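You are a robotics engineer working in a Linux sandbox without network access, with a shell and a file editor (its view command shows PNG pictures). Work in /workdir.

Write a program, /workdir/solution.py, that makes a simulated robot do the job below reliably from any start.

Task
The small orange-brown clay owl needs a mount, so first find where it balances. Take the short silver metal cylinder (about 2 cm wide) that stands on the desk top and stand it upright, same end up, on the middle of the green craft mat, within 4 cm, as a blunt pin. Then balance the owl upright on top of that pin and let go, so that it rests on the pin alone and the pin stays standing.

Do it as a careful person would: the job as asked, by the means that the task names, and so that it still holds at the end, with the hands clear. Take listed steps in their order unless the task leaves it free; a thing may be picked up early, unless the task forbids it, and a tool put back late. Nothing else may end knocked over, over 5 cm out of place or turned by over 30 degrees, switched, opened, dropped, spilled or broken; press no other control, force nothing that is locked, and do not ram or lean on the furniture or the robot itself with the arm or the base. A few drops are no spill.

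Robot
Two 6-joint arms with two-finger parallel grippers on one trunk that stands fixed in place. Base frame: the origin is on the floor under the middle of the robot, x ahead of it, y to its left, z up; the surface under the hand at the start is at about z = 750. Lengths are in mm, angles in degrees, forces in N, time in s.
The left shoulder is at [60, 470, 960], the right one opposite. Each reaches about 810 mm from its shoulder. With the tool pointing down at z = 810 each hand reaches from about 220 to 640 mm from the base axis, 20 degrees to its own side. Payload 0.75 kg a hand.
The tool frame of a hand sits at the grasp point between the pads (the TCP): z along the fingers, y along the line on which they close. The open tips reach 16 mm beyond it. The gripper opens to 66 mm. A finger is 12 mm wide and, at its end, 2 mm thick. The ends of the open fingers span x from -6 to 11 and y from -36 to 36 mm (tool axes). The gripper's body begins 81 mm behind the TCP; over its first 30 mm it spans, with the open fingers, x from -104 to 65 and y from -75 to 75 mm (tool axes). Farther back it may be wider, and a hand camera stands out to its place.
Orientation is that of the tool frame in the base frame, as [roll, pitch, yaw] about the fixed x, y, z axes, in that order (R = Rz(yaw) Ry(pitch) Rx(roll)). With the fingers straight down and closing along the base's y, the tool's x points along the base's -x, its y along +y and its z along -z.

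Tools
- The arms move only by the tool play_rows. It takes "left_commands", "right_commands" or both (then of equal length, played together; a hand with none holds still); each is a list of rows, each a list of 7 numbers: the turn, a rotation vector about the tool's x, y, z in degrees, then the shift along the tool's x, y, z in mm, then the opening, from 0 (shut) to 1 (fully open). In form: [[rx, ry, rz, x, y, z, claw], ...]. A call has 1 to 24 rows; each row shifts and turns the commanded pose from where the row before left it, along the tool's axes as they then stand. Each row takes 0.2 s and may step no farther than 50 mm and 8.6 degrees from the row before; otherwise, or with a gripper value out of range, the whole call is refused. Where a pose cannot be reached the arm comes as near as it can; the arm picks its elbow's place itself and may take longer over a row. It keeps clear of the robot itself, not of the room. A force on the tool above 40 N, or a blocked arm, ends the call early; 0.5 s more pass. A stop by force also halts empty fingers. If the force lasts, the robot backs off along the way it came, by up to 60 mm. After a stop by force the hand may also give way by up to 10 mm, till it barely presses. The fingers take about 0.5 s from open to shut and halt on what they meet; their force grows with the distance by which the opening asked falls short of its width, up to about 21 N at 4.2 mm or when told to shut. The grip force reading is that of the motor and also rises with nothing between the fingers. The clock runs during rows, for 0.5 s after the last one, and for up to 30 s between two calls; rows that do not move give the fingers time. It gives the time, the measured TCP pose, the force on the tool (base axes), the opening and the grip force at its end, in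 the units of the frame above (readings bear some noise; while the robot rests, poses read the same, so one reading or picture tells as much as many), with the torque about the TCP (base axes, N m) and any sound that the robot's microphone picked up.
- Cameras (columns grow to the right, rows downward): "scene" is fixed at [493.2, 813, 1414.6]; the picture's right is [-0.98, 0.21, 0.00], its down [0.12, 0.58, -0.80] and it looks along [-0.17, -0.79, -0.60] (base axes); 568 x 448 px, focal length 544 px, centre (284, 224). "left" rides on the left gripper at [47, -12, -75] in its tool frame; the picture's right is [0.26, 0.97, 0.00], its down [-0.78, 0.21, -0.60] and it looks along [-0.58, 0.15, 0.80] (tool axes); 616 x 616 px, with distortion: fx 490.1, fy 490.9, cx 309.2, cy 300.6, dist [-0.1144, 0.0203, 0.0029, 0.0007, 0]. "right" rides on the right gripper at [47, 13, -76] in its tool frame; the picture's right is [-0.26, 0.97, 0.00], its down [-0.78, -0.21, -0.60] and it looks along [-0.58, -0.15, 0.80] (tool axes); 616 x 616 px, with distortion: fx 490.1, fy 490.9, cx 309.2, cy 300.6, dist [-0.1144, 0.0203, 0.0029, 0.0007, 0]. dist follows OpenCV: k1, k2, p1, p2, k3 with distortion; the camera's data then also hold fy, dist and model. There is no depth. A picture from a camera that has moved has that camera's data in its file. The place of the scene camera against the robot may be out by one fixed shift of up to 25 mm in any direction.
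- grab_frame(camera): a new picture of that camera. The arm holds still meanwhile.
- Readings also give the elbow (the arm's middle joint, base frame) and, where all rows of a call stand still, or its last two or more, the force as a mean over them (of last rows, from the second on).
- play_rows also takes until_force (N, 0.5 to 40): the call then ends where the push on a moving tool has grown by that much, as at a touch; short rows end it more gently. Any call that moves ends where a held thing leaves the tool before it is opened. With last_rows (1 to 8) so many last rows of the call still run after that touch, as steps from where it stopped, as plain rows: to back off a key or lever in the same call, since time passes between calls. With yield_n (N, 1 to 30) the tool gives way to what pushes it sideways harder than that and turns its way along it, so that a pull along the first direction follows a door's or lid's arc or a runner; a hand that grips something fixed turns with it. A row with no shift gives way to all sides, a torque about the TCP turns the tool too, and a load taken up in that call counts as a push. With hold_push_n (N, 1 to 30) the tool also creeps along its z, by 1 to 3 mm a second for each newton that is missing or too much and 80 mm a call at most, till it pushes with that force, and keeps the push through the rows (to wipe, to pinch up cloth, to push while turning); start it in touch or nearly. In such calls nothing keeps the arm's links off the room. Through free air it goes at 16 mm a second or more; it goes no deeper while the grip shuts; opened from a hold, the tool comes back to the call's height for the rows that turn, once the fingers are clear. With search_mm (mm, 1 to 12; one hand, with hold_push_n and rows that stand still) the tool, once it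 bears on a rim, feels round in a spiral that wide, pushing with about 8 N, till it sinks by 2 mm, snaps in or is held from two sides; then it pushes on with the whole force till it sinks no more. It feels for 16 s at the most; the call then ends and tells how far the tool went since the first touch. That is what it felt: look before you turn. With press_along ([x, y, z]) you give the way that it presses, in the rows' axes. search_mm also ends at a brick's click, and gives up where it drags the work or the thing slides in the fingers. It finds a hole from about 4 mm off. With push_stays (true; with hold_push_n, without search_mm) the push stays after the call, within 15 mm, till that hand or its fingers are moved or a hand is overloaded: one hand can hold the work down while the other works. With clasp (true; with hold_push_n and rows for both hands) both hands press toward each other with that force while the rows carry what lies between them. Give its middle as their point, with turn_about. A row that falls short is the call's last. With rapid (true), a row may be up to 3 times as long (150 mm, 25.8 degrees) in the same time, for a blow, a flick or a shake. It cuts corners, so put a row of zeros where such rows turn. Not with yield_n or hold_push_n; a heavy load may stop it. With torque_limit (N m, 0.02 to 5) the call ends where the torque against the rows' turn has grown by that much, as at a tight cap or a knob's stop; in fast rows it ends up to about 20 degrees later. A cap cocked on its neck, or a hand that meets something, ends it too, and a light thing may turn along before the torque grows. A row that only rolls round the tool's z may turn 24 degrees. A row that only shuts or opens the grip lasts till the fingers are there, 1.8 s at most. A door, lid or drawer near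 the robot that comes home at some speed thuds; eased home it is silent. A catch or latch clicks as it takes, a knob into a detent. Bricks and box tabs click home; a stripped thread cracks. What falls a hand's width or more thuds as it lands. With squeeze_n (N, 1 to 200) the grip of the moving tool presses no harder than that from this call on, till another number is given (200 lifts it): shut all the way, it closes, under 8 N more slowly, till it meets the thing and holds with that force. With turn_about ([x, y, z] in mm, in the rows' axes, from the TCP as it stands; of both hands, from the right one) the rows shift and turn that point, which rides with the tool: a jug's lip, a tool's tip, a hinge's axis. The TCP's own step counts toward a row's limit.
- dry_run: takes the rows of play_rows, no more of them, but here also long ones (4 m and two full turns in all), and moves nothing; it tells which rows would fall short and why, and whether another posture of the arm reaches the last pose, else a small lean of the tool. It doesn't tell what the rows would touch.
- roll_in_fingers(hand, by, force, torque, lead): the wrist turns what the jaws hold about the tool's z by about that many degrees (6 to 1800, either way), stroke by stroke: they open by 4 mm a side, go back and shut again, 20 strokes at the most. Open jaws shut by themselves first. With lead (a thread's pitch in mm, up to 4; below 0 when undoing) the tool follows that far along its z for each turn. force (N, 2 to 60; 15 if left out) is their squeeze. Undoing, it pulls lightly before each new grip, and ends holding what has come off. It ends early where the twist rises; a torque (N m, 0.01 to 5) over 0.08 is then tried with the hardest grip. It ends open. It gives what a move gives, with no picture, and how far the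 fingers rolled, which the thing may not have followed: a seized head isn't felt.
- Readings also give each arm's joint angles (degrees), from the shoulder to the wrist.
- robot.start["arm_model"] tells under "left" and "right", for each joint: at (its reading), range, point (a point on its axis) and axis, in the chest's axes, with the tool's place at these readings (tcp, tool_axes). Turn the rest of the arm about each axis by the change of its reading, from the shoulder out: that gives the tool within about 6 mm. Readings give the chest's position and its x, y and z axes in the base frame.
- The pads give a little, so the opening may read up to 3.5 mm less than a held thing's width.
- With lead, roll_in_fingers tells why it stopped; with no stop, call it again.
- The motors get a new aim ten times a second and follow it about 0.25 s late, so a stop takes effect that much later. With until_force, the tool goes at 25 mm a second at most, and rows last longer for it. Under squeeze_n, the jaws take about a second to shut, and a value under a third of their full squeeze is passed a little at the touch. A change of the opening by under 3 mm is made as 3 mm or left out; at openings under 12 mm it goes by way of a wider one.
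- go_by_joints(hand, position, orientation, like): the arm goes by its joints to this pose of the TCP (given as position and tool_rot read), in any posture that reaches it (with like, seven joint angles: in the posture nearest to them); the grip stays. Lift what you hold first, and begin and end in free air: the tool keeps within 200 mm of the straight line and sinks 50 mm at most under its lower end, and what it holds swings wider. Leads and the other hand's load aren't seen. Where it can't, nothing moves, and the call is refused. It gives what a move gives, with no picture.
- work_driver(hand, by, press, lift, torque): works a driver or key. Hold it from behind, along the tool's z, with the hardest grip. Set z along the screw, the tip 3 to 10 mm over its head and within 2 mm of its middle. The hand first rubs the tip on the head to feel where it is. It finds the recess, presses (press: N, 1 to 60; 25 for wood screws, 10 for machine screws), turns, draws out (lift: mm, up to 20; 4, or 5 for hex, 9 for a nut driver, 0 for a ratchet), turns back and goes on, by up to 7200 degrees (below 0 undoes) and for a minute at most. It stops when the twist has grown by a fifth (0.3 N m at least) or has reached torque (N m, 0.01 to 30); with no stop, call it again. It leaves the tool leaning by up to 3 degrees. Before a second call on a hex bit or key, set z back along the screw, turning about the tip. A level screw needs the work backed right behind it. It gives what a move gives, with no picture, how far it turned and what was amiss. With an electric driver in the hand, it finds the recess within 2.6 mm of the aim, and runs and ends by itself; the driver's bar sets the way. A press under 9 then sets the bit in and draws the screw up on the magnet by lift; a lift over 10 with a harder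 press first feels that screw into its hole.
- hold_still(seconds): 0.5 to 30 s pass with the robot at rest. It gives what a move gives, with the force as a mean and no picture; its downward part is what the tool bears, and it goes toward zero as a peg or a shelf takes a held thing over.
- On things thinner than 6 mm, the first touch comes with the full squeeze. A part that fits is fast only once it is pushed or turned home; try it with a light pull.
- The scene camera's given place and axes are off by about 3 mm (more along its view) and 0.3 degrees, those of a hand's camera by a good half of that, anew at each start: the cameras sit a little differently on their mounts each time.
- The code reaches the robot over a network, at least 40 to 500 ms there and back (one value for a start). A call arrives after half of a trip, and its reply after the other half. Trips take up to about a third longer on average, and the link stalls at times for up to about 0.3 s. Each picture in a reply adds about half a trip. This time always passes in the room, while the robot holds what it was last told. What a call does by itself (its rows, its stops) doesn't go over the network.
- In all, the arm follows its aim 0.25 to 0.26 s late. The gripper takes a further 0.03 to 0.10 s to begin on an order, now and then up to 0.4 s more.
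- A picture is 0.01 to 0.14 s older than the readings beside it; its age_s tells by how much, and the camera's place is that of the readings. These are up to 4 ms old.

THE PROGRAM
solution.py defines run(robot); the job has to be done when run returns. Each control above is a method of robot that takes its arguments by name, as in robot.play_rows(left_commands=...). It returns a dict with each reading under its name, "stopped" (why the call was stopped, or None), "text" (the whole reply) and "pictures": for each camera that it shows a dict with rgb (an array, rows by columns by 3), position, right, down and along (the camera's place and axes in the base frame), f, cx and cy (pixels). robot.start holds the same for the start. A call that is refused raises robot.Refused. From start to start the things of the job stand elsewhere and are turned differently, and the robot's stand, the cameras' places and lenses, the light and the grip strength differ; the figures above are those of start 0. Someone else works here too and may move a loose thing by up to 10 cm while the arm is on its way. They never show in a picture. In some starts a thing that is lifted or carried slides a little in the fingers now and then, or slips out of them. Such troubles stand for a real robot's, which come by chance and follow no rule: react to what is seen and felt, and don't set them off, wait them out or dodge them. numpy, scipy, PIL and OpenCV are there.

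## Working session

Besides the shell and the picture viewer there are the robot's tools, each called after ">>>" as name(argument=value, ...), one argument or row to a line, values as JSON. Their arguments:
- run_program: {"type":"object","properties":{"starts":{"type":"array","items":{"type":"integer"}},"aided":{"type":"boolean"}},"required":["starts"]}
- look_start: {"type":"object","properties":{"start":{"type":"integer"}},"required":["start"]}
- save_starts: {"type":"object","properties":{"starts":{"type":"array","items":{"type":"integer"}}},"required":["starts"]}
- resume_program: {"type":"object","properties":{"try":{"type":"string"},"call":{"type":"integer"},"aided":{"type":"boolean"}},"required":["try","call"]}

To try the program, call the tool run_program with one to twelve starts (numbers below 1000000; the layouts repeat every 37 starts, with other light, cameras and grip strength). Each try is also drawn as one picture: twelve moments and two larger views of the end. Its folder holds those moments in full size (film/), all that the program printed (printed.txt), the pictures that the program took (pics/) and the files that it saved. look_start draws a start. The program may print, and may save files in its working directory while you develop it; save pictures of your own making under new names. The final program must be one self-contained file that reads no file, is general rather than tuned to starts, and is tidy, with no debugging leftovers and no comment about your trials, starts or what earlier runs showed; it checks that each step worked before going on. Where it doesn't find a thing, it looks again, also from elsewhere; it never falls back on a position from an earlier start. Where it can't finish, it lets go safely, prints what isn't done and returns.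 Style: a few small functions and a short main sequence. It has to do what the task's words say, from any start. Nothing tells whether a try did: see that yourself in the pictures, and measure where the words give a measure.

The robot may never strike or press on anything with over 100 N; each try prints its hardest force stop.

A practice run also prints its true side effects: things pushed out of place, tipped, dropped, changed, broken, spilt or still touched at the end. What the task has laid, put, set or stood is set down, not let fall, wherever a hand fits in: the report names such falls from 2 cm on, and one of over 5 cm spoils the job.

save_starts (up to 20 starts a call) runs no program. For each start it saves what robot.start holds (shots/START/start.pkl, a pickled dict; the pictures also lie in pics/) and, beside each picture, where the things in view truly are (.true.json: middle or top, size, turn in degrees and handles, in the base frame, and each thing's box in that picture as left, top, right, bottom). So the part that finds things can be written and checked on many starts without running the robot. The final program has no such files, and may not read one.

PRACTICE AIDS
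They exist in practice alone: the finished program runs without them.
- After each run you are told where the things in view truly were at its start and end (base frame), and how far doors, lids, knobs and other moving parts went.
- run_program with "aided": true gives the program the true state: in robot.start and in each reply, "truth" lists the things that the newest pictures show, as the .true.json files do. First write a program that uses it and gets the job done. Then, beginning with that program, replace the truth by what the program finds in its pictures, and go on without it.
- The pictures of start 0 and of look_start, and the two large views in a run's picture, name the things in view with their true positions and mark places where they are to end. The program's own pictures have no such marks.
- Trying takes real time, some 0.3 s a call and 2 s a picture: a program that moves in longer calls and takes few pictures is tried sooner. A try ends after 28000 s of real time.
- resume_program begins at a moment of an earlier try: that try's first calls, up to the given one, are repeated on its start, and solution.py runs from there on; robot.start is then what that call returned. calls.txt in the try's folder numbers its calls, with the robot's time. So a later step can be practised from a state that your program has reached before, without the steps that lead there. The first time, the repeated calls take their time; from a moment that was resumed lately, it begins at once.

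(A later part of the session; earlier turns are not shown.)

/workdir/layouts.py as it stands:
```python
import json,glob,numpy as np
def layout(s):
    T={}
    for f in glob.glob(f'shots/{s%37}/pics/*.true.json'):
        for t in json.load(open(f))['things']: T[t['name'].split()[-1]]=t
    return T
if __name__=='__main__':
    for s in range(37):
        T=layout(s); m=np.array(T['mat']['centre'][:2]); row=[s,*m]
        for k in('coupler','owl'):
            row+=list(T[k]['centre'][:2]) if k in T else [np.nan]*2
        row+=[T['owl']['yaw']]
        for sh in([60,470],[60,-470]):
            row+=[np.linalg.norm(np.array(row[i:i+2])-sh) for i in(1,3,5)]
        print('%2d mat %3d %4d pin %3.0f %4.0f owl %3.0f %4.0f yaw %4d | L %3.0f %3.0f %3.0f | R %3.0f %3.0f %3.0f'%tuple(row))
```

```bash
cd /workdir && cat p_task.py
```

```text
# ---------------------------------------------------------------- planning

Route = namedtuple("Route", "arm approach carry")

APPROACH = (90, 110), (65, 45), (28, 12), (0, 0)                # back and up from the grasp
RETREAT = (0, 60), (60, 110)
LIFT = 17.0                                   # things are carried low, so that a slip does no harm
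HALT = 60.0                                   # the last stretch of a carry runs along the fingers
STAND_X = 182.0                               # front of the robot's own stand
HAND_BALLS = np.array([[0, 0, 0, 21], [47, 0, -75, 32], [50, 0, -105, 25]]
                      + [[0, side * y, z, r] for side in (-1, 1)
                         for y, z, r in ((36, 8, 10), (48, -25, 14), (60, -60, 18), (60, -95, 20))], float)


def grasp_pose(kind, foot, heading, tilt, back=0, up=0):
    return foot + about_z(heading) @ [-kind.grip[0] - back, 0, kind.grip[1] + up], tool_axes(heading, tilt)


def heading_to(arm, point):
    return np.degrees(np.arctan2(*(point - SHOULDER[arm.hand])[1::-1]))


def strain(arm, poses, others=()):
    """How near these poses come to a joint's end, the wrist's dead point, the stand or other things."""
    strains = []
    for p, R in poses:
        q = inverse(arm.hand, p - arm.shift, R)
        if q is None:
            return np.inf
        balls, radii = p + HAND_BALLS[:, :3] @ R.T, HAND_BALLS[:, 3]
        room = [(66 - q[1]) / 8, (q[2] - 32) / 12, (160 - abs(q[3])) / 40, (q[4] - 15) / 20, (120 - q[4]) / 15,
                (165 - abs(q[5])) / 30, ((balls[:, 0] - radii).min() - arm.shift[0] - STAND_X) / 15]
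        for other in others:
            nearest = other.foot + np.clip(balls[:, 2:] - other.foot[2], 0, other.kind.height) * UP
            room.append((np.linalg.norm(balls - nearest, axis=1) - radii - other.kind.radius).min() / 18)
        if min(room) <= 0:
            return np.inf
        strains.append(np.sum(np.power(room, -2)))
    return (max(strains) + np.mean(strains)) / 2


def plan(arms, thing, goal, others, failures):
    """The easiest way for one arm to take a thing and bring it to the goal, or None."""
    kind, routes = thing.kind, []
    facing = np.arctan2(thing.axes[1, 0], thing.axes[0, 0])
    for arm, tilt in product(arms, (22, 31, 40)):
        starts, ends = [], []
        for heading in range(-180, 180, 10):
            poses = [grasp_pose(kind, thing.foot, heading, tilt, *step) for step in APPROACH]
            askew = np.sin(2 * (np.radians(heading) - facing)) ** 2 * (kind is OWL)
            starts.append((strain(arm, poses, others) + askew + failures * np.random.rand(), heading, poses))
        for heading in heading_to(arm, goal) + np.array([-20, -10, 0, 10, 20]):
            poses = [grasp_pose(kind, goal, heading, tilt, *step) for step in ((0, 0), (0, 12), *RETREAT)]
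            ends.append((strain(arm, poses, others * (goal[2] == MAT_Z)), heading))
        for (cost0, heading0, approach), (cost1, heading1) in product(sorted(starts)[:4], sorted(ends)[:2]):
            for via in ([0, 0, 0], [70, 0, 0], [40, 70, 0], [40, -70, 0]) if cost0 + cost1 < np.inf else ():
                carry = [grasp_pose(kind, np.r_[thing.foot[:2], MAT_Z] + shift, heading0, tilt, 0, LIFT) for shift in (0, via)]
                carry.append(grasp_pose(kind, np.r_[goal[:2], MAT_Z], heading1, tilt, HALT, LIFT))
                cost = cost0 + cost1 + strain(arm, path(carry, 35), others) + np.linalg.norm(via) / 200
                routes.append((cost + abs(heading0 - heading1) / 200, Route(arm, approach, carry)))
    cost, route = min(routes, key=lambda option: option[0], default=(np.inf, None))
    PLAN(cost, route)
    return route if cost < 60 else None


# ---------------------------------------------------------------- handling

def ahead_of(arm):
    """The level direction in which the fingers lean."""
    return unit(np.cross(arm.pose()[1][:, 1], UP))


def lean(thing):
    return np.degrees(np.arccos(min(thing.axes[2, 2], 1)))


class Grasp:
    """How a thing sits in a hand, and the last spot passed where it could be set down."""

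    def __init__(self, arm, thing):
        self.arm, self.kind, self.spot = arm, thing.kind, thing.foot
        self.note(thing)
        self.first_foot = self.foot

    def note(self, thing):
        p, R = self.arm.pose()
        self.foot, self.axes = (thing.foot - p) @ R, R.T @ thing.axes

    def thing(self):
        p, R = self.arm.pose()
        return Thing(self.kind, p + R @ self.foot, R @ self.axes)

    def pose(self, foot, upright=0.0):
        """The tool pose that brings the thing's foot to this place, and takes this share off its lean."""
        R = self.arm.pose()[1]
        R = turn(upright * np.cross(R @ self.axes[:, 2], UP)) @ R
        return foot - R @ self.foot, R

    def check(self, *views):
        """See how the thing sits now."""
        if self.kind is PIN:
            thing = find_pin(views[0], self.thing().foot - 3 * UP, 40, play=6)
        else:
            share, thing = track_owl(views, self.thing())
            thing = thing if share > 0.45 else None
        HELDLOG(self, thing, views[-1])
        if thing is None:
            raise Trouble(f"the {self.kind.name} is not seen as it should sit in the hand")
        self.note(thing)
        if np.linalg.norm(self.foot - self.first_foot) > 13 or lean(thing) > 18:
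            raise Trouble(f"the {self.kind.name} has slid in the fingers")
        return thing


def pick_up(route, thing, mat):
    """Close in on the thing, looking on the way, and grip it."""
    arm, kind, seen = route.arm, thing.kind, thing
    arm.swing(*route.approach[0])
    for (p, R), within in zip(route.approach[1:], (6, 4, 2)):
        seen = find(kind, arm.look(mat), mat.under(seen.foot), 20)
        if seen is None:
            raise Trouble(f"the {kind.name} is not where it was")
        arm.settle(p + seen.foot - thing.foot, R, within)
    arm.grip(0, squeeze_n=SQUEEZE)
    if not kind.widths[0] < arm.width() < kind.widths[1]:
        raise Trouble(f"the {kind.name} is not between the fingers")
    arm.grasp = Grasp(arm, seen)


def carry(route, mat):
    """Lift the held thing and carry it along the route in short stages, each at the height that it then needs."""
    arm, grasp = route.arm, route.arm.grasp
    for p, R in route.carry[:1] + path(route.carry, 70):
        p = p + (MAT_Z + LIFT - (p + R @ grasp.foot)[2]) * UP
        arm.go((p, R), step=10)
        foot = grasp.check(arm.look(mat)).foot
        if mat.covers(foot, -20) == mat.covers(foot, 20):
            grasp.spot = mat.under(foot)
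        if foot[2] < MAT_Z + LIFT - 4:
            arm.go(grasp.pose(np.r_[foot[:2], MAT_Z + LIFT]), step=10)


def set_down(arm, spot):
    """Stand the held thing on this spot and draw the hand away."""
    grasp = arm.grasp
    arm.go(grasp.pose(np.r_[spot[:2], max(grasp.thing().foot[2], MAT_Z + LIFT)]), step=10)
    arm.settle(*grasp.pose(spot + 5 * UP))
    arm.go(grasp.pose(spot - 1 * UP), step=3)
    back_off(arm)


def back_off(arm):
    """Open the fingers and draw them up and back."""
    arm.grasp = None
    arm.grip(FULL_OPENING)
    p, R = arm.pose()
    arm.go(*[(p - back * ahead_of(arm) + up * UP, R) for back, up in RETREAT], step=12)


def park(arm):
    """Set down what the hand holds and take it out of the way."""
    if arm.grasp:
        set_down(arm, arm.grasp.spot)
    if arm.pose()[0][2] < MAT_Z + 120:
        back_off(arm)
    arm.swing(SHOULDER[arm.hand] + [190, -130 * arm.side, 120], tool_axes(-35 * arm.side, 0))


# ---------------------------------------------------------------- the steps of the job

def find(kind, view, near, reach):
    return (find_owl if kind is OWL else find_pin)(view, near, reach)


def survey(arms, mat):
    """The pin and the owl, as seen from above, or None once the owl is on the pin.
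    What is not found is looked for from other places."""
    found = {}
    for ahead, aside, heading in (-235, 310, 88), (-200, 200, 95), (-170, 260, 55), (-200, 60, 100):
        views = []
        for arm in arms:
            arm.swing(mat.middle + [ahead, aside * arm.side, 248], tool_axes(-heading * arm.side, 0))
            views.append(arm.look(mat))
            park(arm)
        raised = [find_owl(view, mat.middle + PIN.height * UP, 30) for view in views]
        if all(raised) and np.linalg.norm(raised[0].foot - raised[1].foot) < 15:
            return None
        for kind in PIN, OWL:
            seen = [(view, find(kind, view, mat.middle - [150, 0, 1], 400)) for view in views]
            seen = [(np.linalg.norm(thing.foot - view.p), thing) for view, thing in seen if thing]
            if seen:
                thing = min(seen, key=lambda sight: sight[0])[1]
                found[kind] = thing._replace(foot=mat.under(thing.foot))
        if len(found) == 2:
            return found[PIN], found[OWL]
    raise Trouble("no upright " + " or ".join(kind.name for kind in (PIN, OWL) if kind not in found) + " was found")


def watch(arm, holder, mat):
    """Bring the free hand's camera to where it sees the held owl and the pin from the side."""
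    ahead = ahead_of(holder)
    spot = mat.under(holder.grasp.thing().foot + ahead * HALT / 2)
    across = np.degrees(np.arctan2(ahead[1], ahead[0])) + 90 * holder.side
    ways = [[grasp_pose(OWL, spot, across + more, tilt, back, up) for up in (130, 28)]
            for more, tilt, back in product((0, -15, 15), (30, 38), (125, 150, 175))]
    high, low = min(ways, key=lambda way: strain(arm, way) + np.linalg.norm(way[1][0] - spot) / 30)
    arm.swing(*high)
    arm.look(mat)
    arm.go(low)


def agree(arm, side, mat):
    """The grid's cells look alike: place the holding hand in the one that suits the other hand's view of the owl."""
    front, fits = arm.look(mat), []
    place, owl = front.p, arm.grasp.thing()
    for cells in product((0, -1, 1), (0, -1, 1), [0]):
        shift = CELL * mat.R @ cells
        front.p = place + shift
        fits.append((track_owl([side, front], owl._replace(foot=owl.foot + shift))[0], shift))
    AGREE(fits)
    arm.shift = arm.shift + max(fits, key=lambda fit: fit[0])[1]


def mount(arm, watcher, pin, mat):
    """Bring the held owl upright over the pin, lower it until it rests there, and let go."""
    grasp = arm.grasp
    watch(watcher, arm, mat)
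    agree(arm, watcher.look(mat), mat)
    for _ in range(14):
        side = watcher.look(mat)
        owl = grasp.check(side, arm.look(mat))
        top = pin.foot + PIN.height * UP
        aside, gap = np.linalg.norm((owl.foot - top)[:2]), (owl.foot - top)[2]
        if aside > 30:
            pin = find(PIN, side, mat.under(pin.foot), 20)
            if pin is None:
                raise Trouble("the cylinder is not where it was")
            top = pin.foot + PIN.height * UP
        CHECK(owl, pin, gap)
        clearance = np.clip(aside, 5, 13)
        if aside < 3.5 and lean(owl) < 4 and gap < 1.2:
            return back_off(arm)
        if aside < 2.5 and lean(owl) < 3 and gap < 7:
            arm.go(grasp.pose(top - 1 * UP, upright=0), step=2)
        elif gap < clearance - 3:
            arm.go(grasp.pose(owl.foot + (clearance - gap) * UP), step=6)
        else:
            arm.go(grasp.pose(top + (clearance - 0.5) * UP, upright=lean(owl) > 2), step=8)
    raise Trouble("the owl could not be lined up with the cylinder")


SQUEEZE = 12


def next_move(arms, pin, owl, mat, failures):
    """What to move next, where to, and by which route. If the direct way is barred, a thing goes part of the way."""
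    placed = np.linalg.norm(pin.foot - mat.middle) < 25
    moves = [(owl, pin.foot + PIN.height * UP) if placed else (pin, mat.middle - [8, 0, 0])]
    for thing in [owl] if placed else [pin, owl]:
        moves.append((thing, mat.under(mat.middle + 130 * unit(thing.foot - mat.middle - [1, 0, 0]))))
    for thing, goal in moves:
        route = plan(arms, thing, goal, [pin if thing is owl else owl], failures)
        if route and np.linalg.norm(goal - thing.foot) > 20:
            return thing, goal, route
    raise Trouble("no hand can bring the " + moves[0][0].kind.name + " there")


def run(robot):
    arms, failures = [Arm(robot, hand) for hand in ("left", "right")], 0
    for _ in range(8):
        try:
            for arm in arms:
                park(arm)
            mat = find_mat([View(robot.grab_frame(camera="scene")["pictures"]["scene"])])
            things = survey(arms, mat)
            if things is None:
                print("Done: the owl rests on the cylinder in the middle of the mat.")
                return
            thing, goal, route = next_move(arms, *things, mat, failures)
            pick_up(route, thing, mat)
            carry(route, mat)
            if goal[2] > MAT_Z:
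                mount(route.arm, arms[route.arm is arms[0]], things[0], mat)
            else:
                set_down(route.arm, goal)
        except Trouble as trouble:
            print("Trouble:", trouble)
            say("TROUBLE", trouble)
            failures += 1
            if "no upright" in str(trouble): break
```

```bash
cd /workdir && cat p_geom.py p_arm.py
```

```text
"""Stand the metal cylinder on the middle of the craft mat and balance the clay owl on it."""
from collections import namedtuple
from itertools import product

import cv2
import numpy as np
from scipy.ndimage import map_coordinates
from scipy.optimize import least_squares
from scipy.spatial.transform import Rotation

UP = np.array([0.0, 0.0, 1.0])
DESK_Z = 750.0
MAT_Z = 752.0
MAT_SIZE = np.array([370.0, 500.0])
CELL = 10.0                                   # pitch of the mat's printed grid

Kind = namedtuple("Kind", "name radius height grip widths")     # grip: the TCP, back and up from the foot
PIN = Kind("cylinder", 9.5, 25.0, (5.0, 23.0), (14, 23))
OWL = Kind("owl", 22.0, 64.0, (2.0, 23.0), (26, 45))
Thing = namedtuple("Thing", "kind foot axes")


class Trouble(Exception):
    """A step did not work."""


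# ---------------------------------------------------------------- geometry

def turn(vector):
    """Rotation matrix of a rotation vector in radians."""
    return cv2.Rodrigues(np.array(vector, float))[0]


def rotvec(matrix):
    return Rotation.from_matrix(matrix).as_rotvec()


def about_z(degrees):
    return turn([0, 0, np.radians(degrees)])


def about_y(degrees):
    return turn([0, np.radians(degrees), 0])


def unit(vectors):
    return vectors / np.linalg.norm(vectors, axis=-1, keepdims=True)


def tool_axes(heading, tilt):
    """Tool that points down, leaned by tilt toward heading, with level jaws."""
    return about_z(heading) @ about_y(180 - tilt)


# ---------------------------------------------------------------- pictures

class View:
    """A picture with its camera's place p and axes R (right, down, along)."""

    def __init__(self, picture):
        self.rgb = picture["rgb"].astype(np.float32)
        self.p = np.array(picture["position"], float)
        self.R = turn(rotvec(np.array([picture[k] for k in ("right", "down", "along")], float).T))
        self.f = picture["f"]
        self.K = np.array([[self.f, 0, picture["cx"]], [0, picture.get("fy", self.f), picture["cy"]], [0, 0, 1]])
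        self.dist = np.array(picture.get("dist", np.zeros(5)), float)
        r, g, b = cv2.split(cv2.GaussianBlur(self.rgb, (0, 0), 1.0) + 4)
        green = (g > 1.3 * r) & (g > 0.97 * b) & (b > 1.08 * r) & (g > 22)
        self.mat = cv2.morphologyEx(green.astype(np.uint8), cv2.MORPH_CLOSE, np.ones((9, 9), np.uint8))
        self.desk = ((self.mat == 0) & (g > 35) & (r > 0.8 * g) & (r < 1.4 * g)).astype(np.uint8)

    def rays(self, pixels):
        flat = cv2.undistortPoints(np.array(pixels, float).reshape(-1, 1, 2), self.K, self.dist).reshape(-1, 2)
        return np.c_[flat, np.ones(len(flat))] @ self.R.T

    def on_level(self, pixels, z):
        rays = self.rays(pixels)
        return self.p + rays * ((z - self.p[2]) / np.minimum(rays[:, 2:], -1e-3))

    def pixels(self, points):
        c = (points - self.p) @ self.R
        x, y = (np.clip(c[..., i] / np.maximum(c[..., 2], 1e-3), -1.3, 1.3) for i in (0, 1))
        k1, k2, p1, p2, k3 = self.dist
        r = x * x + y * y
        gain = 1 + r * (k1 + r * (k2 + r * k3))
        bent = np.stack([x * gain + 2 * p1 * x * y + p2 * (r + 2 * x * x),
                         y * gain + 2 * p2 * x * y + p1 * (r + 2 * y * y)], -1)
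        return bent * self.K.diagonal()[:2] + self.K[:2, 2]

    def inside(self, pixels):
        return ((pixels > 2) & (pixels < np.array(self.rgb.shape[1::-1]) - 3)).all(-1)


def sample(image, pixels):
    return map_coordinates(image, [pixels[..., 1], pixels[..., 0]], order=1, output=float)


# ---------------------------------------------------------------- the mat as a ruler

def grid_lines(view):
    """Rays to points on the mat's white lines, and the normals of the planes through these lines."""
    grey = cv2.GaussianBlur(view.rgb.mean(2), (0, 0), 1.3)
    gy, gx = np.gradient(grey)
    (gxy, gxx), gyy = np.gradient(gx), np.gradient(gy)[0]
    half = np.hypot((gxx - gyy) / 2, gxy)
    across, along = (gxx + gyy) / 2 - half, (gxx + gyy) / 2 + half
    angle = 0.5 * np.arctan2(-2 * gxy, gyy - gxx)
    normal = np.dstack([np.cos(angle), np.sin(angle)])
    offset = (gx * normal[..., 0] + gy * normal[..., 1]) / np.maximum(-across, 1e-6)
    ridge = (across < -0.012 * grey) & (abs(along) < -0.3 * across) & (abs(offset) < 0.55)
    y, x = np.nonzero(ridge & (cv2.erode(view.mat, np.ones((5, 5), np.uint8)) > 0))
    if len(x) < 200:
        return None
    y, x = y[::len(x) // 5000 + 1], x[::len(x) // 5000 + 1]
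    pixels = np.c_[x, y] + offset[y, x, None] * normal[y, x]
    rays = view.rays(pixels)
    return unit(rays), unit(np.cross(rays, view.rays(pixels + normal[y, x, ::-1] * [1, -1])))


def slants(rays, normals, twist):
    """How far each bit of line is from lying at a fixed x, and at a fixed y."""
    R = turn(twist)
    return ((normals @ R.T)[:, :2] / np.sqrt(1 - (rays @ R.T)[:, :2] ** 2))[:, ::-1]


def fit_grid(view, yaws):
    """The camera's true axes in the grid's frame and its place up to whole cells, or None."""
    lines = grid_lines(view)
    if lines is None:
        return None
    rays, normals = lines
    leans, few = np.radians([-6, -3, 0, 3, 6]), slice(None, None, len(rays) // 400 + 1)
    twist = min((rotvec(about_z(-yaw) @ turn([a, b, 0])) for a in leans for b in leans for yaw in yaws),
                key=lambda t: np.minimum(abs(slants(rays[few], normals[few], t)).min(1), 0.12).mean())
    off = abs(slants(rays, normals, twist))
    family, seen, height = off.argmin(1), rays @ turn(twist).T, max(view.p[2] - MAT_Z, 20)
    flat = seen[:, :2] / np.maximum(-seen[:, 2:], 1e-3)
    place = flat[np.arange(len(flat)), family]
    spacing = view.f * CELL / height / (1 + place ** 2)
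    keep = (off.min(1) < 0.15) & (off.max(1) > 0.3) & (seen[:, 2] < -0.1) & (spacing > 5)
    rays, family, flat, place, spacing = (a[keep] for a in (rays, family, flat, place, spacing))
    if np.bincount(family, minlength=2).min() < 60:
        return None

    def misses(x, part):
        d = rays[part] @ turn(x[:3]).T
        at = x[3:5][family[part]] - x[5] * d[np.arange(len(d)), family[part]] / d[:, 2]
        return ((at / CELL + 0.5) % 1 - 0.5) * spacing[part]

    # Lock on to a well seen patch of the grid, then take in more and more of it.
    steep = np.argsort((flat ** 2).sum(1))
    for seed in steep[[len(steep) // 8, len(steep) // 3, len(steep) // 25]]:
        away = np.linalg.norm(flat - flat[seed], axis=1) * height
        patch = away < max(35, np.sort(away)[100])
        heights = np.arange(max(0.93 * height - 14, 15), 1.07 * height + 14, height / 200)
        waves = np.exp(2j * np.pi * heights[:, None] * place[patch] / CELL)
        waves = np.stack([waves[:, family[patch] == i].sum(1) for i in (0, 1)], 1)
        best = abs(waves).sum(1).argmax()
        x = np.r_[twist, -np.angle(waves[best]) * CELL / 2 / np.pi, heights[best]]
        for reach in away[patch].max() * np.array([1, 1.5, 2.2, 3.5, 6, 99]):
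            x = least_squares(lambda x: np.r_[misses(x, away <= reach), 20 * (x[:3] - twist)], x,
                              loss="cauchy", f_scale=0.7, x_scale=[0.01] * 3 + [1] * 3, ftol=1e-4).x
        if (abs(misses(x, away >= 0)) < 0.7).mean() > 0.7:
            return turn(x[:3]) @ view.R, np.r_[x[3:5], MAT_Z + x[5]]
    return None


class Mat:
    """The craft mat: its middle and turn in the base frame. Its grid tells where a camera truly is."""

    def __init__(self, middle, yaw):
        self.middle, self.yaw, self.R = np.r_[middle[:2], MAT_Z], yaw, about_z(yaw)

    def covers(self, point, margin=0):
        return (abs((point - self.middle) @ self.R)[..., :2] < MAT_SIZE / 2 + margin).all(-1)

    def under(self, point):
        """The place on the mat or the desk below this point."""
        return np.r_[point[:2], MAT_Z if self.covers(point) else DESK_Z]

    def edge_fit(self, view, axis, shift):
        """How well two opposite edges, shifted along their axis, lie between green and bare desk."""
        votes = 0.0
        for side in (-1, 1):
            edge = np.zeros((60, 3))
            edge[:, 1 - axis] = np.linspace(-0.48, 0.48, 60) * MAT_SIZE[1 - axis]
            edge[:, axis] = side * MAT_SIZE[axis] / 2 + shift
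            inner, outer = (view.pixels(self.middle + (edge + side * out * np.eye(3)[axis]) @ self.R.T)
                            for out in (-4, 5))
            clear = view.inside(inner) & view.inside(outer) & (np.linalg.norm(inner - outer, axis=1) > 4)
            votes += (clear * sample(view.mat, inner) * sample(view.desk, outer)).sum()
        return votes

    def edge_shift(self, view):
        """By how much, in whole cells, the mat's edges lie elsewhere in this view."""
        shifts = CELL * np.arange(-6, 7)
        votes = np.array([[self.edge_fit(view, axis, s) - abs(s) / 100 for s in shifts] for axis in (0, 1)])
        return np.r_[shifts[votes.argmax(1)] * (votes.max(1) > 10), 0] @ self.R.T

    def fix(self, view):
        """Put the view's camera where the grid and the edges say it is. Tells whether the grid was found."""
        fit = fit_grid(view, self.yaw + np.arange(-9, 10, 3))
        if fit is None:
            return False
        R, p = fit
        corner = self.middle - self.R @ np.r_[MAT_SIZE / 2, MAT_Z]
        p[:2] += CELL * np.round(((view.p - corner) @ self.R - p)[:2] / CELL)
        view.R, view.p = self.R @ R, corner + self.R @ p
        if view.p[2] > MAT_Z + 150:
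            view.p = view.p - self.edge_shift(view)
        return True


def find_mat(views):
    """The mat, roughly: the rectangle of its size with most green and least bare desk in it."""
    cells = np.dstack([*np.meshgrid(np.arange(0, 1100, 5), np.arange(-700, 700, 5)), np.full((280, 220), MAT_Z)])
    best, size = (0, None), tuple(int(v) for v in MAT_SIZE / 5)
    for yaw in range(-44, 46, 2):
        points, green = cells @ about_z(yaw).T, 0
        for view in views:
            pixels = view.pixels(points).astype(np.float32)
            green += cv2.remap(view.mat - view.desk.astype(np.float32), pixels, None, cv2.INTER_NEAREST)
        green = cv2.blur(green, size, borderType=cv2.BORDER_CONSTANT)
        if green.max() > best[0]:
            best = green.max(), Mat(points[green >= green.max() - 1e-4].mean(0), yaw)
    if best[0] < 0.3:
        raise Trouble("the mat was not found")
    return best[1]


# ---------------------------------------------------------------- arms

SHOULDER = {"left": np.array([60.0, 470.0, 960.0]), "right": np.array([60.0, -470.0, 960.0])}
UPPER_ARM, ELBOW_CRANK, FOREARM, HAND = 305.9, 11.23, 300.0, 199.7
FULL_OPENING = 66.0


def forward(hand, q):
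    """Place and axes of the tool at the joint angles q."""
    R = about_z(q[0])
    p = SHOULDER[hand] + UPPER_ARM * (R @ about_y(q[1] + ELBOW_CRANK))[:, 2]
    R = R @ about_y(q[1] + q[2])
    p = p + FOREARM * R[:, 2]
    R = R @ about_z(q[3]) @ about_y(q[4]) @ about_z(q[5])
    return p + HAND * R[:, 2], R


def inverse(hand, p, R):
    """Joint angles, elbow up, that give this tool pose; None if it is too far."""
    d = p - HAND * R[:, 2] - SHOULDER[hand]
    span = np.linalg.norm(d)
    if not 50 < span < UPPER_ARM + FOREARM - 1:
        return None
    lift = np.arccos((UPPER_ARM ** 2 + span ** 2 - FOREARM ** 2) / (2 * UPPER_ARM * span))
    bend = np.arccos((span ** 2 - UPPER_ARM ** 2 - FOREARM ** 2) / (2 * UPPER_ARM * FOREARM))
    q = np.degrees([np.arctan2(d[1], d[0]), np.arccos(d[2] / span) - lift, bend]) + [0, -ELBOW_CRANK, ELBOW_CRANK]
    M = (about_z(q[0]) @ about_y(q[1] + q[2])).T @ R
    return np.r_[q, np.degrees([np.arctan2(M[1, 2], M[0, 2]), np.arccos(M[2, 2]), np.arctan2(M[2, 1], -M[2, 0])])]


def path(poses, step):
    """Tool poses along the straight ways from each of these poses to the next."""
    steps = []
    for (p0, R0), (p1, R1) in zip(poses, poses[1:]):
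        twist = rotvec(R1 @ R0.T)
        n = int(max(np.linalg.norm(p1 - p0), 250 * np.linalg.norm(twist)) / step) + 1
        steps += [(p0 + (p1 - p0) * k, turn(twist * k) @ R0) for k in np.arange(1, n + 1) / n]
    return steps


class Arm:
    """One arm. Poses are true ones: the joints' zero errors and their friction are allowed for here."""

    def __init__(self, robot, hand):
        self.robot, self.hand, self.reading = robot, hand, robot.start
        self.side = 1 if hand == "left" else -1
        self.command = self.read_pose()           # where the motors were last told to be
        self.opening, self.grasp = 1.0, None
        self.extra_lag = np.zeros((2, 6))         # learnt on the way, for rising and falling joint angles
        self.zero_errors, self.shift, self.fixes = np.zeros(6), np.zeros(3), []

    def read_pose(self):
        return (np.array(self.reading[self.hand + "_position"], float),
                Rotation.from_euler("xyz", self.reading[self.hand + "_tool_rot"], degrees=True).as_matrix())

    def joints(self):
        return inverse(self.hand, *self.read_pose())

    def joints_for(self, p, R):
        q = inverse(self.hand, p - self.shift, R)
        if q is None:
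            raise Trouble(f"the {self.hand} hand does not reach there")
        return q - self.zero_errors

    def pose(self):
        p, R = forward(self.hand, self.joints() + self.zero_errors)
        return p + self.shift, R

    def width(self):
        return self.reading[self.hand + "_width"]

    def lag(self, q):
        """Where friction and weight leave each joint against its command, when rising and when falling."""
        upper, fore, roll = np.sin(np.radians([q[1] + ELBOW_CRANK, q[1] + q[2], q[3]]))
        return self.extra_lag + [
            [-0.1, -0.42 + 0.64 * upper + 0.26 * fore, -0.6 + 0.7 * fore, -0.15 - 0.2 * roll, -0.2, -0.2],
            [0.1, 0.15 + 1.85 * upper + 1.55 * fore, 0.35 + 0.55 * fore, 0.15 - 0.2 * roll, 0.25, 0.2]]

    def call(self, control, **arguments):
        try:
            self.reading = getattr(self.robot, control)(**arguments)
        except self.robot.Refused as refusal:
            raise Trouble(f"the {self.hand} hand's move was refused: {refusal}")
        if self.reading["stopped"]:
            self.command = self.read_pose()
            if "left the tool" in self.reading["stopped"]:
                self.grasp = None
            raise Trouble(f"the {self.hand} hand was stopped: {self.reading['stopped']}")

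    def swing(self, p, R):
        """Go to a pose by the joints, through free air."""
        q = self.joints_for(p, R)
        p, R = forward(self.hand, q)
        self.call("go_by_joints", hand=self.hand, position=p.tolist(),
                  orientation=Rotation.from_matrix(R).as_euler("xyz", degrees=True).tolist(),
                  like=np.insert(q * ([-self.side, 1, 1, -self.side, 1, -self.side]), 2, 0).tolist())
        self.command = p, R

    def play(self, commands):
        """Send the motors through these poses, one row each."""
        for first in range(0, len(commands), 24):
            part = [self.command] + commands[first:first + 24]
            rows = {self.hand + "_commands": [
                np.r_[np.degrees(rotvec(R0.T @ R1)), (p1 - p0) @ R0, self.opening].tolist()
                for (p0, R0), (p1, R1) in zip(part, part[1:])]}
            if self.robot.dry_run(**rows).get(self.hand + " hand would fall short"):
                raise Trouble(f"the {self.hand} hand would fall short")
            self.call("play_rows", **rows)
            self.command = part[-1]

    def go(self, *poses, step=20):
        """Move along straight ways through these poses, by so many mm a row."""
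        q, aim, commands = self.joints(), inverse(self.hand, *self.command), [self.command]
        way = np.full(6, -1)
        for pose in path((self.pose(),) + poses, step):
            goal = self.joints_for(*pose)
            moves = abs(goal - q) > [0.03, 0.06, 0.06, 0.2, 0.1, 0.2]
            way[moves], q[moves] = (goal < q)[moves], goal[moves]
            aim[moves] = (goal - self.lag(goal)[way, np.arange(6)])[moves]
            commands += path([commands[-1], forward(self.hand, aim)], 36)
        self.play(commands[1:] + commands[-1:])
        miss, moved = self.joints() - q, np.nonzero(way >= 0)[0]
        TRACE(self, 'go', poses[-1], miss, way, aim)
        self.extra_lag[way[moved], moved] += 0.4 * np.clip(miss[moved], -0.5, 0.5)

    def settle(self, p, R, within=2.0):
        """Go to a pose slowly, and again until the hand is there."""
        for _ in range(3):
            self.go((p, R), step=10)
            if np.linalg.norm(self.pose()[0] - p) < within:
                break

    def grip(self, width, **options):
        self.opening = float(np.clip(width / FULL_OPENING, 0, 1))
        self.call("play_rows", **{self.hand + "_commands": [[0] * 6 + [self.opening]] * 2}, **options)

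    def look(self, mat):
        """A picture with the camera's true pose; where the grid shows, the arm is calibrated on it."""
        view = View(self.robot.grab_frame(camera=self.hand)["pictures"][self.hand])
        p, R = self.read_pose()
        place, axes = (view.p - p) @ R, R.T @ view.R
        p, R = self.pose()
        view.p, view.R = p + R @ place, R @ axes
        if mat.fix(view):
            R = view.R @ axes.T
            self.calibrate(view.p - R @ place, R)
        return view

    def calibrate(self, p, R):
        def misses(errors):
            turns = [np.degrees(rotvec(seen @ forward(self.hand, q + errors)[1].T)) / 0.2 for q, seen in self.fixes]
            return np.r_[np.ravel(turns), errors / [0.6, 0.2, 0.2, 3, 3, 3]]

        self.fixes = self.fixes[-7:] + [(self.joints(), R)]
        self.zero_errors = least_squares(misses, self.zero_errors, loss="soft_l1").x
        self.shift = p - forward(self.hand, self.joints() + self.zero_errors)[0]
```

```bash
cd /workdir && cat p_see.py dev.py mk.sh t_plan.py lib.py
```

```text
# ---------------------------------------------------------------- finding the owl

def circle(n):
    angles = 2 * np.pi * np.arange(n) / n
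    return np.c_[np.cos(angles), np.sin(angles), np.zeros(n)]


def loft(*sections):
    """Corners of a convex body through level ellipses: x, y, z of the middle and the two half axes."""
    return np.vstack([circle(20) * [a, b, 0] + [x, y, z] for x, y, z, a, b in sections])


# The owl's shape about the middle of its foot: wing, eye and ear; belly and head.
OWL_PAIRS = [loft((16.5, 1, 6, 1.9, 2.7), (16.1, 1, 19.8, 5.5, 8.5), (16.1, 1, 33.4, 3.7, 5.2)),
             loft(*[(7.4, -13.8, z, a, 1.2) for z, a in ((39.5, 2.5), (42.7, 5.8), (47.7, 5.8), (50.9, 2.5))]),
             loft((8.2, 0, 46, 5.5, 5.5), (10.7, 0, 63.9, 0.3, 0.3))]
OWL_PARTS = [loft((0, 0, 0, 13.2, 11.2), (0, 0, 12, 19.3, 16.4), (0, 0, 27.8, 18.3, 15.7), (0, 0, 36.5, 14.7, 12.4)),
             loft((0, 0, 36.5, 14.7, 12.4), (0, 0, 46.3, 16.3, 14), (0, 0, 55.9, 10.6, 9.6)),
             *OWL_PAIRS, *[part * [-1, 1, 1] for part in OWL_PAIRS]]
OWL_MIDDLE = 28 * UP
DIRECTIONS = circle(72)[:, :2].T
STANDING = np.array([50, 50, 1, 0.003, 0.003, 5])      # how far an owl may be from a guess, in mm and radians
HELD = np.array([6, 6, 8, 0.2, 0.2, 0.3])


def clay_outlines(view):
    """The outlines of the clay-coloured patches: column, row, and a weight that is low beside dark things,
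    since these may be fingers in front."""
    r, g, b = cv2.split(cv2.GaussianBlur(view.rgb, (0, 0), 0.8) + 4)
    cast = np.median(np.r_[(r / g)[view.desk > 0], 1.05])
    clay = ((r > 1.55 * cast * g) & (g > 1.05 * b)).astype(np.uint8)
    clay = cv2.morphologyEx(clay, cv2.MORPH_OPEN, np.ones((3, 3), np.uint8))
    around = np.where(cv2.dilate(clay, np.ones((5, 5), np.uint8)), 0, np.maximum(r, g))
    weight = np.where(cv2.dilate((around > 60) | view.mat, np.ones((9, 9))), 1, 0.35)
    outlines = [c[:, 0] for c in cv2.findContours(clay, cv2.RETR_LIST, cv2.CHAIN_APPROX_NONE)[0] if len(c) > 40]
    return [np.c_[c, weight[c[:, 1], c[:, 0]] * view.inside(c)] for c in outlines]


def owl_gaps(view, outline, foot, R):
    """How far the outline's points lie outside an owl in this pose, in units of the error to be expected."""
    reach = np.array([(view.pixels(foot + part @ R.T) @ DIRECTIONS).max(0) for part in OWL_PARTS])
    gaps = ((outline[:, :2] @ DIRECTIONS)[:, None] - reach).max(2).min(1) + 0.5
    return gaps / (0.7 + 0.25 * view.f / np.linalg.norm(foot + OWL_MIDDLE - view.p))


def fit_owl(sights, foot, R, play):
    """Fit the owl to pairs of view and outline. Gives the share of the worst outline that fits, foot and axes."""
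    def pose(x):
        axes = turn(x[3:]) @ R
        return foot + x[:3] + (R - axes) @ OWL_MIDDLE, axes

    def misses(x, scale):
        return np.concatenate([scale * np.arctan(owl_gaps(view, outline, *pose(x)) / scale) * outline[:, 2] / 2
                               for view, outline in sights] + [x / play])

    sights = [(view, outline[::len(outline) // 200 + 1]) for view, outline in sights]
    x = np.zeros(6)
    for scale in 12, 4, 1.2:
        x = least_squares(misses, x, args=[scale], x_scale=[1] * 3 + [0.05] * 3, ftol=1e-3).x
    shares = [np.average(abs(owl_gaps(view, outline, *pose(x))) < 2, weights=outline[:, 2] ** 2 + 1e-6)
              for view, outline in sights]
    return min(shares), *pose(x)


def find_owl(view, near, reach):
    """The owl that stands within reach of near and about as high, or None."""
    fits = []
    for outline in clay_outlines(view):
        foot = view.on_level(outline[:, :2].mean(0), near[2] + OWL_MIDDLE[2])[0] - OWL_MIDDLE
        size = np.sqrt(cv2.contourArea(np.float32(outline[:, :2]))) * np.linalg.norm(foot - view.p) / view.f
        if 28 < size < 80 and np.linalg.norm(foot - near) < reach + 15:
            fits += [fit_owl([(view, outline)], foot, about_z(yaw), STANDING) for yaw in range(0, 360, 60)]
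    share, foot, axes = max(fits, key=lambda fit: fit[0], default=(0, None, None))
    find_owl.score = share
    return Thing(OWL, foot, axes) if share > 0.6 and abs(foot[2] - near[2]) < 10 else None


def track_owl(views, owl):
    """How well an owl that is held about so fits these views, and that owl."""
    sights = []
    for view in views:
        outline = np.vstack(clay_outlines(view) + [np.zeros((1, 3))])
        sights.append((view, outline[owl_gaps(view, outline, owl.foot, owl.axes) < 30]))
    if min(outline[:, 2].sum() for _, outline in sights) < 60:
        return 0, owl
    share, foot, axes = max((fit_owl(sights, owl.foot - drop * UP, owl.axes, HELD) for drop in (0, 7)),
                            key=lambda fit: fit[0])
    return share, Thing(OWL, foot, axes)


# ---------------------------------------------------------------- finding the cylinder

PIN_RINGS = np.array([2.8, 5.4, 8.3, 10.7])[:, None, None] * circle(24)    # either side of the bore's and the top's rim


def pin_scores(view, colours, feet):
    """How much the top of a cylinder at each place looks right: an even grey ring round a dark bore."""
    pixels = view.pixels(feet[:, None, None] + PIN.height * UP + PIN_RINGS)
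    seen = np.stack([sample(channel, pixels) for channel in colours], -1)
    face = np.median(seen[:, 1:3], axis=(1, 2))
    bore = np.clip(seen[:, 1, :, 0] - seen[:, 0, :, 0], -0.2, 0.5).mean(1)
    rim = np.minimum(np.linalg.norm(seen[:, 2] - seen[:, 3], axis=-1), 0.35).mean(1)
    uneven = np.linalg.norm(seen[:, 1:3] - face[:, None, None], axis=-1).mean((1, 2))
    tint = np.maximum(np.linalg.norm(face[:, 1:], axis=1) - 0.45, 0)
    return (bore + 2 * rim - 1.5 * uneven - tint) * view.inside(pixels).all((1, 2))


def find_pin(view, near, reach, play=0.5):
    """The upright cylinder within reach of near and as high, give or take play; or None."""
    r, g, b = np.log(cv2.split(cv2.GaussianBlur(view.rgb, (0, 0), 0.7) + 10))
    colours = r, 2.5 * (r - g), 2.5 * (b - g)
    steps = np.arange(-reach - 10.0, reach + 10)
    level = near + np.dstack([*np.meshgrid(steps, steps), np.zeros((len(steps),) * 2)])
    flat = cv2.remap(r, view.pixels(level + PIN.height * UP).astype(np.float32), None, cv2.INTER_LINEAR)
    flat = cv2.GaussianBlur(flat, (0, 0), 1.0)
    bore = np.min([np.roll(flat, step, (0, 1)) for step in np.int32(np.round(6.5 * circle(12)[:, :2]))], axis=0) - flat
    peaks = (bore == cv2.dilate(bore, np.ones((9, 9)))) & (bore > 0.04)
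    feet = np.vstack([near, level[peaks][np.argsort(-bore[peaks])[:40]]])
    around, fits = np.array(list(product((-1, 0, 1), repeat=3))), []
    for foot in feet[np.argsort(-pin_scores(view, colours, feet))[:4]]:
        sight = foot + PIN.height * UP - view.p
        ways = np.array([unit(np.cross(sight, UP)), [*unit(sight[:2]), 0], 3 * unit(sight)])
        for step in 1, 1, 1, 1, 1, 0.6, 0.6, 0.3, 0.3, 0.15, 0.15:
            tries = foot + step * around @ ways
            scores = pin_scores(view, colours, tries) - 0.01 * ((tries[:, 2] - near[2]) / play) ** 2
            foot = tries[scores.argmax()]
        fits.append((scores.max(), foot))
    score, foot = max(fits, key=lambda fit: fit[0])
    find_pin.score = score
    return Thing(PIN, foot, np.eye(3)) if score > 0.5 else None


# ---------------------------------------------------------------- development only
import pickle
CHUNK = 4; LOG = []; VERBOSE = 0; SPY = []
np.set_printoptions(suppress=True, precision=1, linewidth=200)
def say(*a): LOG.append(dict(tag='say', text=' '.join(str(x) for x in a)))
def TRACE(arm, tag, pose, miss, way, aim):
    LOG.append(dict(tag='move', h=arm.hand, q=arm.joints(), aim=aim.copy(), way=way.copy(), miss=miss, err=arm.pose()[0]-pose[0], t=arm.reading['t'], f=arm.reading[arm.hand+'_contact_force']))
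    say('   %5.1f %s go'%(arm.reading['t'],arm.hand[0]), pose[0], 'err', arm.pose()[0]-pose[0], 'F', arm.reading[arm.hand+'_contact_force'], 'w', arm.width())
def PLAN(cost, route):
    if route is None or cost > 1e9: return say('plan none')
    hd = lambda R: round(np.degrees(np.arctan2(R[1,2], R[0,2])))
    say('plan %.1f'%cost, route.arm.hand, 'tilt', round(np.degrees(np.arccos(-route.approach[0][1][2,2]))), 'heading', hd(route.approach[0][1]), hd(route.carry[-1][1]), 'via', route.carry[1][0]-route.carry[0][0])
def CHECK(owl, pin, gap):
    o = SPY[0].truth.get('owl', {}); c = SPY[0].truth.get('coupler', {})
    say('  owl-pin', owl.foot-pin.foot-25*UP, 'lean', np.degrees(owl.axes[:2,2]), '| true', np.array(o.get('centre', 0))-c.get('centre', 0)-[0,0,41], o.get('tilt'))
def AGREE(fits): say('  agree', np.array([f[0] for f in fits]) * 10)
def HELDLOG(g, thing, view):
    o = view.truth.get('owl' if g.kind is OWL else 'coupler'); h = 28.5 if g.kind is OWL else 12.5
    if thing is None: return say('  held NONE', o and (o['centre'], o['tilt']))
    p, R = g.arm.pose()
    say('  held', g.kind.name, 'w', g.arm.width(), 'slid', R @ ((thing.foot - p) @ R - g.first_foot), 'foot z %.1f lean %.0f' % (thing.foot[2] - 752, lean(thing)), o and ('err', thing.foot + thing.axes[:, 2] * h - view.offset - o['centre'], o['tilt']))
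class Spy:
    def __init__(s, robot): s.robot = robot; s.start = robot.start; s.Refused = robot.Refused; s.truth = {}; s.note(robot.start); s.n = 0
    def note(s, r):
        s.now = {t['name'].split()[-1]: t for t in r.get('truth', []) if t['name'] in ('clay owl', 'shaft coupler', 'green craft mat')}
        s.truth.update(s.now)
    def __getattr__(s, k):
        f = getattr(s.robot, k)
        def g(**a):
            r = f(**a)
            if r.get('stopped') or 'sound' in r.get('text', '') or 'heard' in r.get('text', ''): say('!!', k, r['text'][:60], r.get('stopped'), [l for l in r['text'].split('\n') if 'sound' in l or 'heard' in l])
            return r
        return g
    def grab_frame(s, camera):
        r = s.robot.grab_frame(camera=camera); s.note(r); s.last = r
        return r
_fix = Mat.fix
def fix(self, view): view.on_grid = _fix(self, view); return view.on_grid
Mat.fix = fix
_look = Arm.look
def look(self, mat):
    v = _look(self, mat); r = self.robot
    LOG.append(dict(tag='pic', h=self.hand, pic=r.last['pictures'][self.hand], p=v.p.copy(), R=v.R.copy(), grid=v.on_grid, truth=dict(r.now), tool=self.pose(), width=self.width(), t=self.reading['t'], mat=mat.middle, reading={k: x for k, x in self.reading.items() if k != 'pictures'}))
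    v.offset = np.r_[(mat.middle - r.truth['mat']['centre'])[:2], 0] if 'mat' in r.truth else 0; v.truth = dict(r.now)
    say('look', r.n, self.hand[0], 'grid' if v.on_grid else 'NOGRID', self.zero_errors, self.shift - v.offset, {k: (t['centre'], t.get('tilt')) for k, t in r.now.items() if k != 'mat'}); r.n += 1
    return v
Arm.look = look
_find = find
def find(kind, view, near, reach):
    t = _find(kind, view, near, reach); o = view.truth.get('owl' if kind is OWL else 'coupler')
    say('  find', kind.name, '%.2f' % (find_owl if kind is OWL else find_pin).score, None if t is None else (t.foot if o is None else ('err', t.foot + [0, 0, 28.5 if kind is OWL else 12.5] - view.offset - o['centre'])))
    return t
_run = globals().get('run') or job
def run(robot):
    robot=Spy(robot); SPY.append(robot)
    try: _run(robot)
    finally:
        pickle.dump(LOG,open('log.pkl','wb')); open('say.txt','w').write('\n'.join(e['text'] for e in LOG if e['tag']=='say')+'\n')
cat p_geom.py p_arm.py p_see.py p_task.py dev.py > solution.py && python3 -c "import ast;ast.parse(open('solution.py').read())"
from lib import *
from layouts import layout
exec(open('p_task.py').read())
def PLAN(cost, route):
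    hd = lambda R: round(np.degrees(np.arctan2(R[1,2], R[0,2])))
    print('none' if cost>1e9 else '%5.1f %s t%d h %4d %4d via %-14s'%(cost, route.arm.hand[0], round(np.degrees(np.arccos(-route.approach[0][1][2,2]))), hd(route.approach[0][1]), hd(route.carry[-1][1]),  (route.carry[1][0]-route.carry[0][0])[:2]),end=' | ')
class A:
    def __init__(s,h): s.hand=h; s.shift=np.zeros(3); s.side=1 if h=='left' else -1
arms=[A('left'),A('right')]
for s in range(37):
    T=layout(s); m=np.r_[T['mat']['centre'][:2],752.]-[8,0,0]
    pin=Thing(PIN,np.r_[T['coupler']['centre'][:2],750.],np.eye(3)); owl=Thing(OWL,np.r_[T['owl']['centre'][:2],750.],about_z(T['owl']['yaw']))
    print('%2d'%s,end=' '); t=time.time()
    plan(arms,pin,m,[owl],0); plan(arms,owl,m+25*UP,[Thing(PIN,m,np.eye(3))],0); print('%.1fs'%(time.time()-t))
import pickle,glob,sys,time
for _f in ('p_geom.py','p_arm.py','p_see.py'):
    try: exec(open(_f).read())
    except FileNotFoundError: pass
np.set_printoptions(suppress=True,precision=1,linewidth=200)
def pics(run):
    out=[]
    for e in pickle.load(open(glob.glob(f'runs/{run}/log.pkl')[0],'rb')):
        if e['tag']=='pic': out.append(e)
    return out
def view_of(e):
    v=View(e['pic']); v.p=e['p'].copy(); v.R=e['R'].copy(); return v
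def crop(v,centre,half,size=300,img=None):
    u=v.pixels(np.array(centre,float)); s=half*v.f/np.linalg.norm(np.array(centre)-v.p)
    k=size/2/s; M=np.array([[-k,0,size/2+k*u[0]],[0,-k,size/2+k*u[1]]])
    return cv2.warpAffine(v.rgb.astype(np.uint8)[:,:,::-1] if img is None else img,M,(size,size),flags=cv2.INTER_LINEAR),M
def sheet(ims,n,path='view/m.png'):
    ims=list(ims)
    while len(ims)%n: ims.append(ims[0]*0)
    cv2.imwrite(path,np.vstack([np.hstack(ims[i:i+n]) for i in range(0,len(ims),n)]))
def truth_of(e,key):
    t=e['truth'].get(key); m=e['truth'].get('mat')
    if t is None: return None
    off=np.r_[(e['mat']-m['centre'])[:2],0] if m else 0
    return np.array(t['centre'])+off-[0,0,12.5 if key=='coupler' else 28.5]
```

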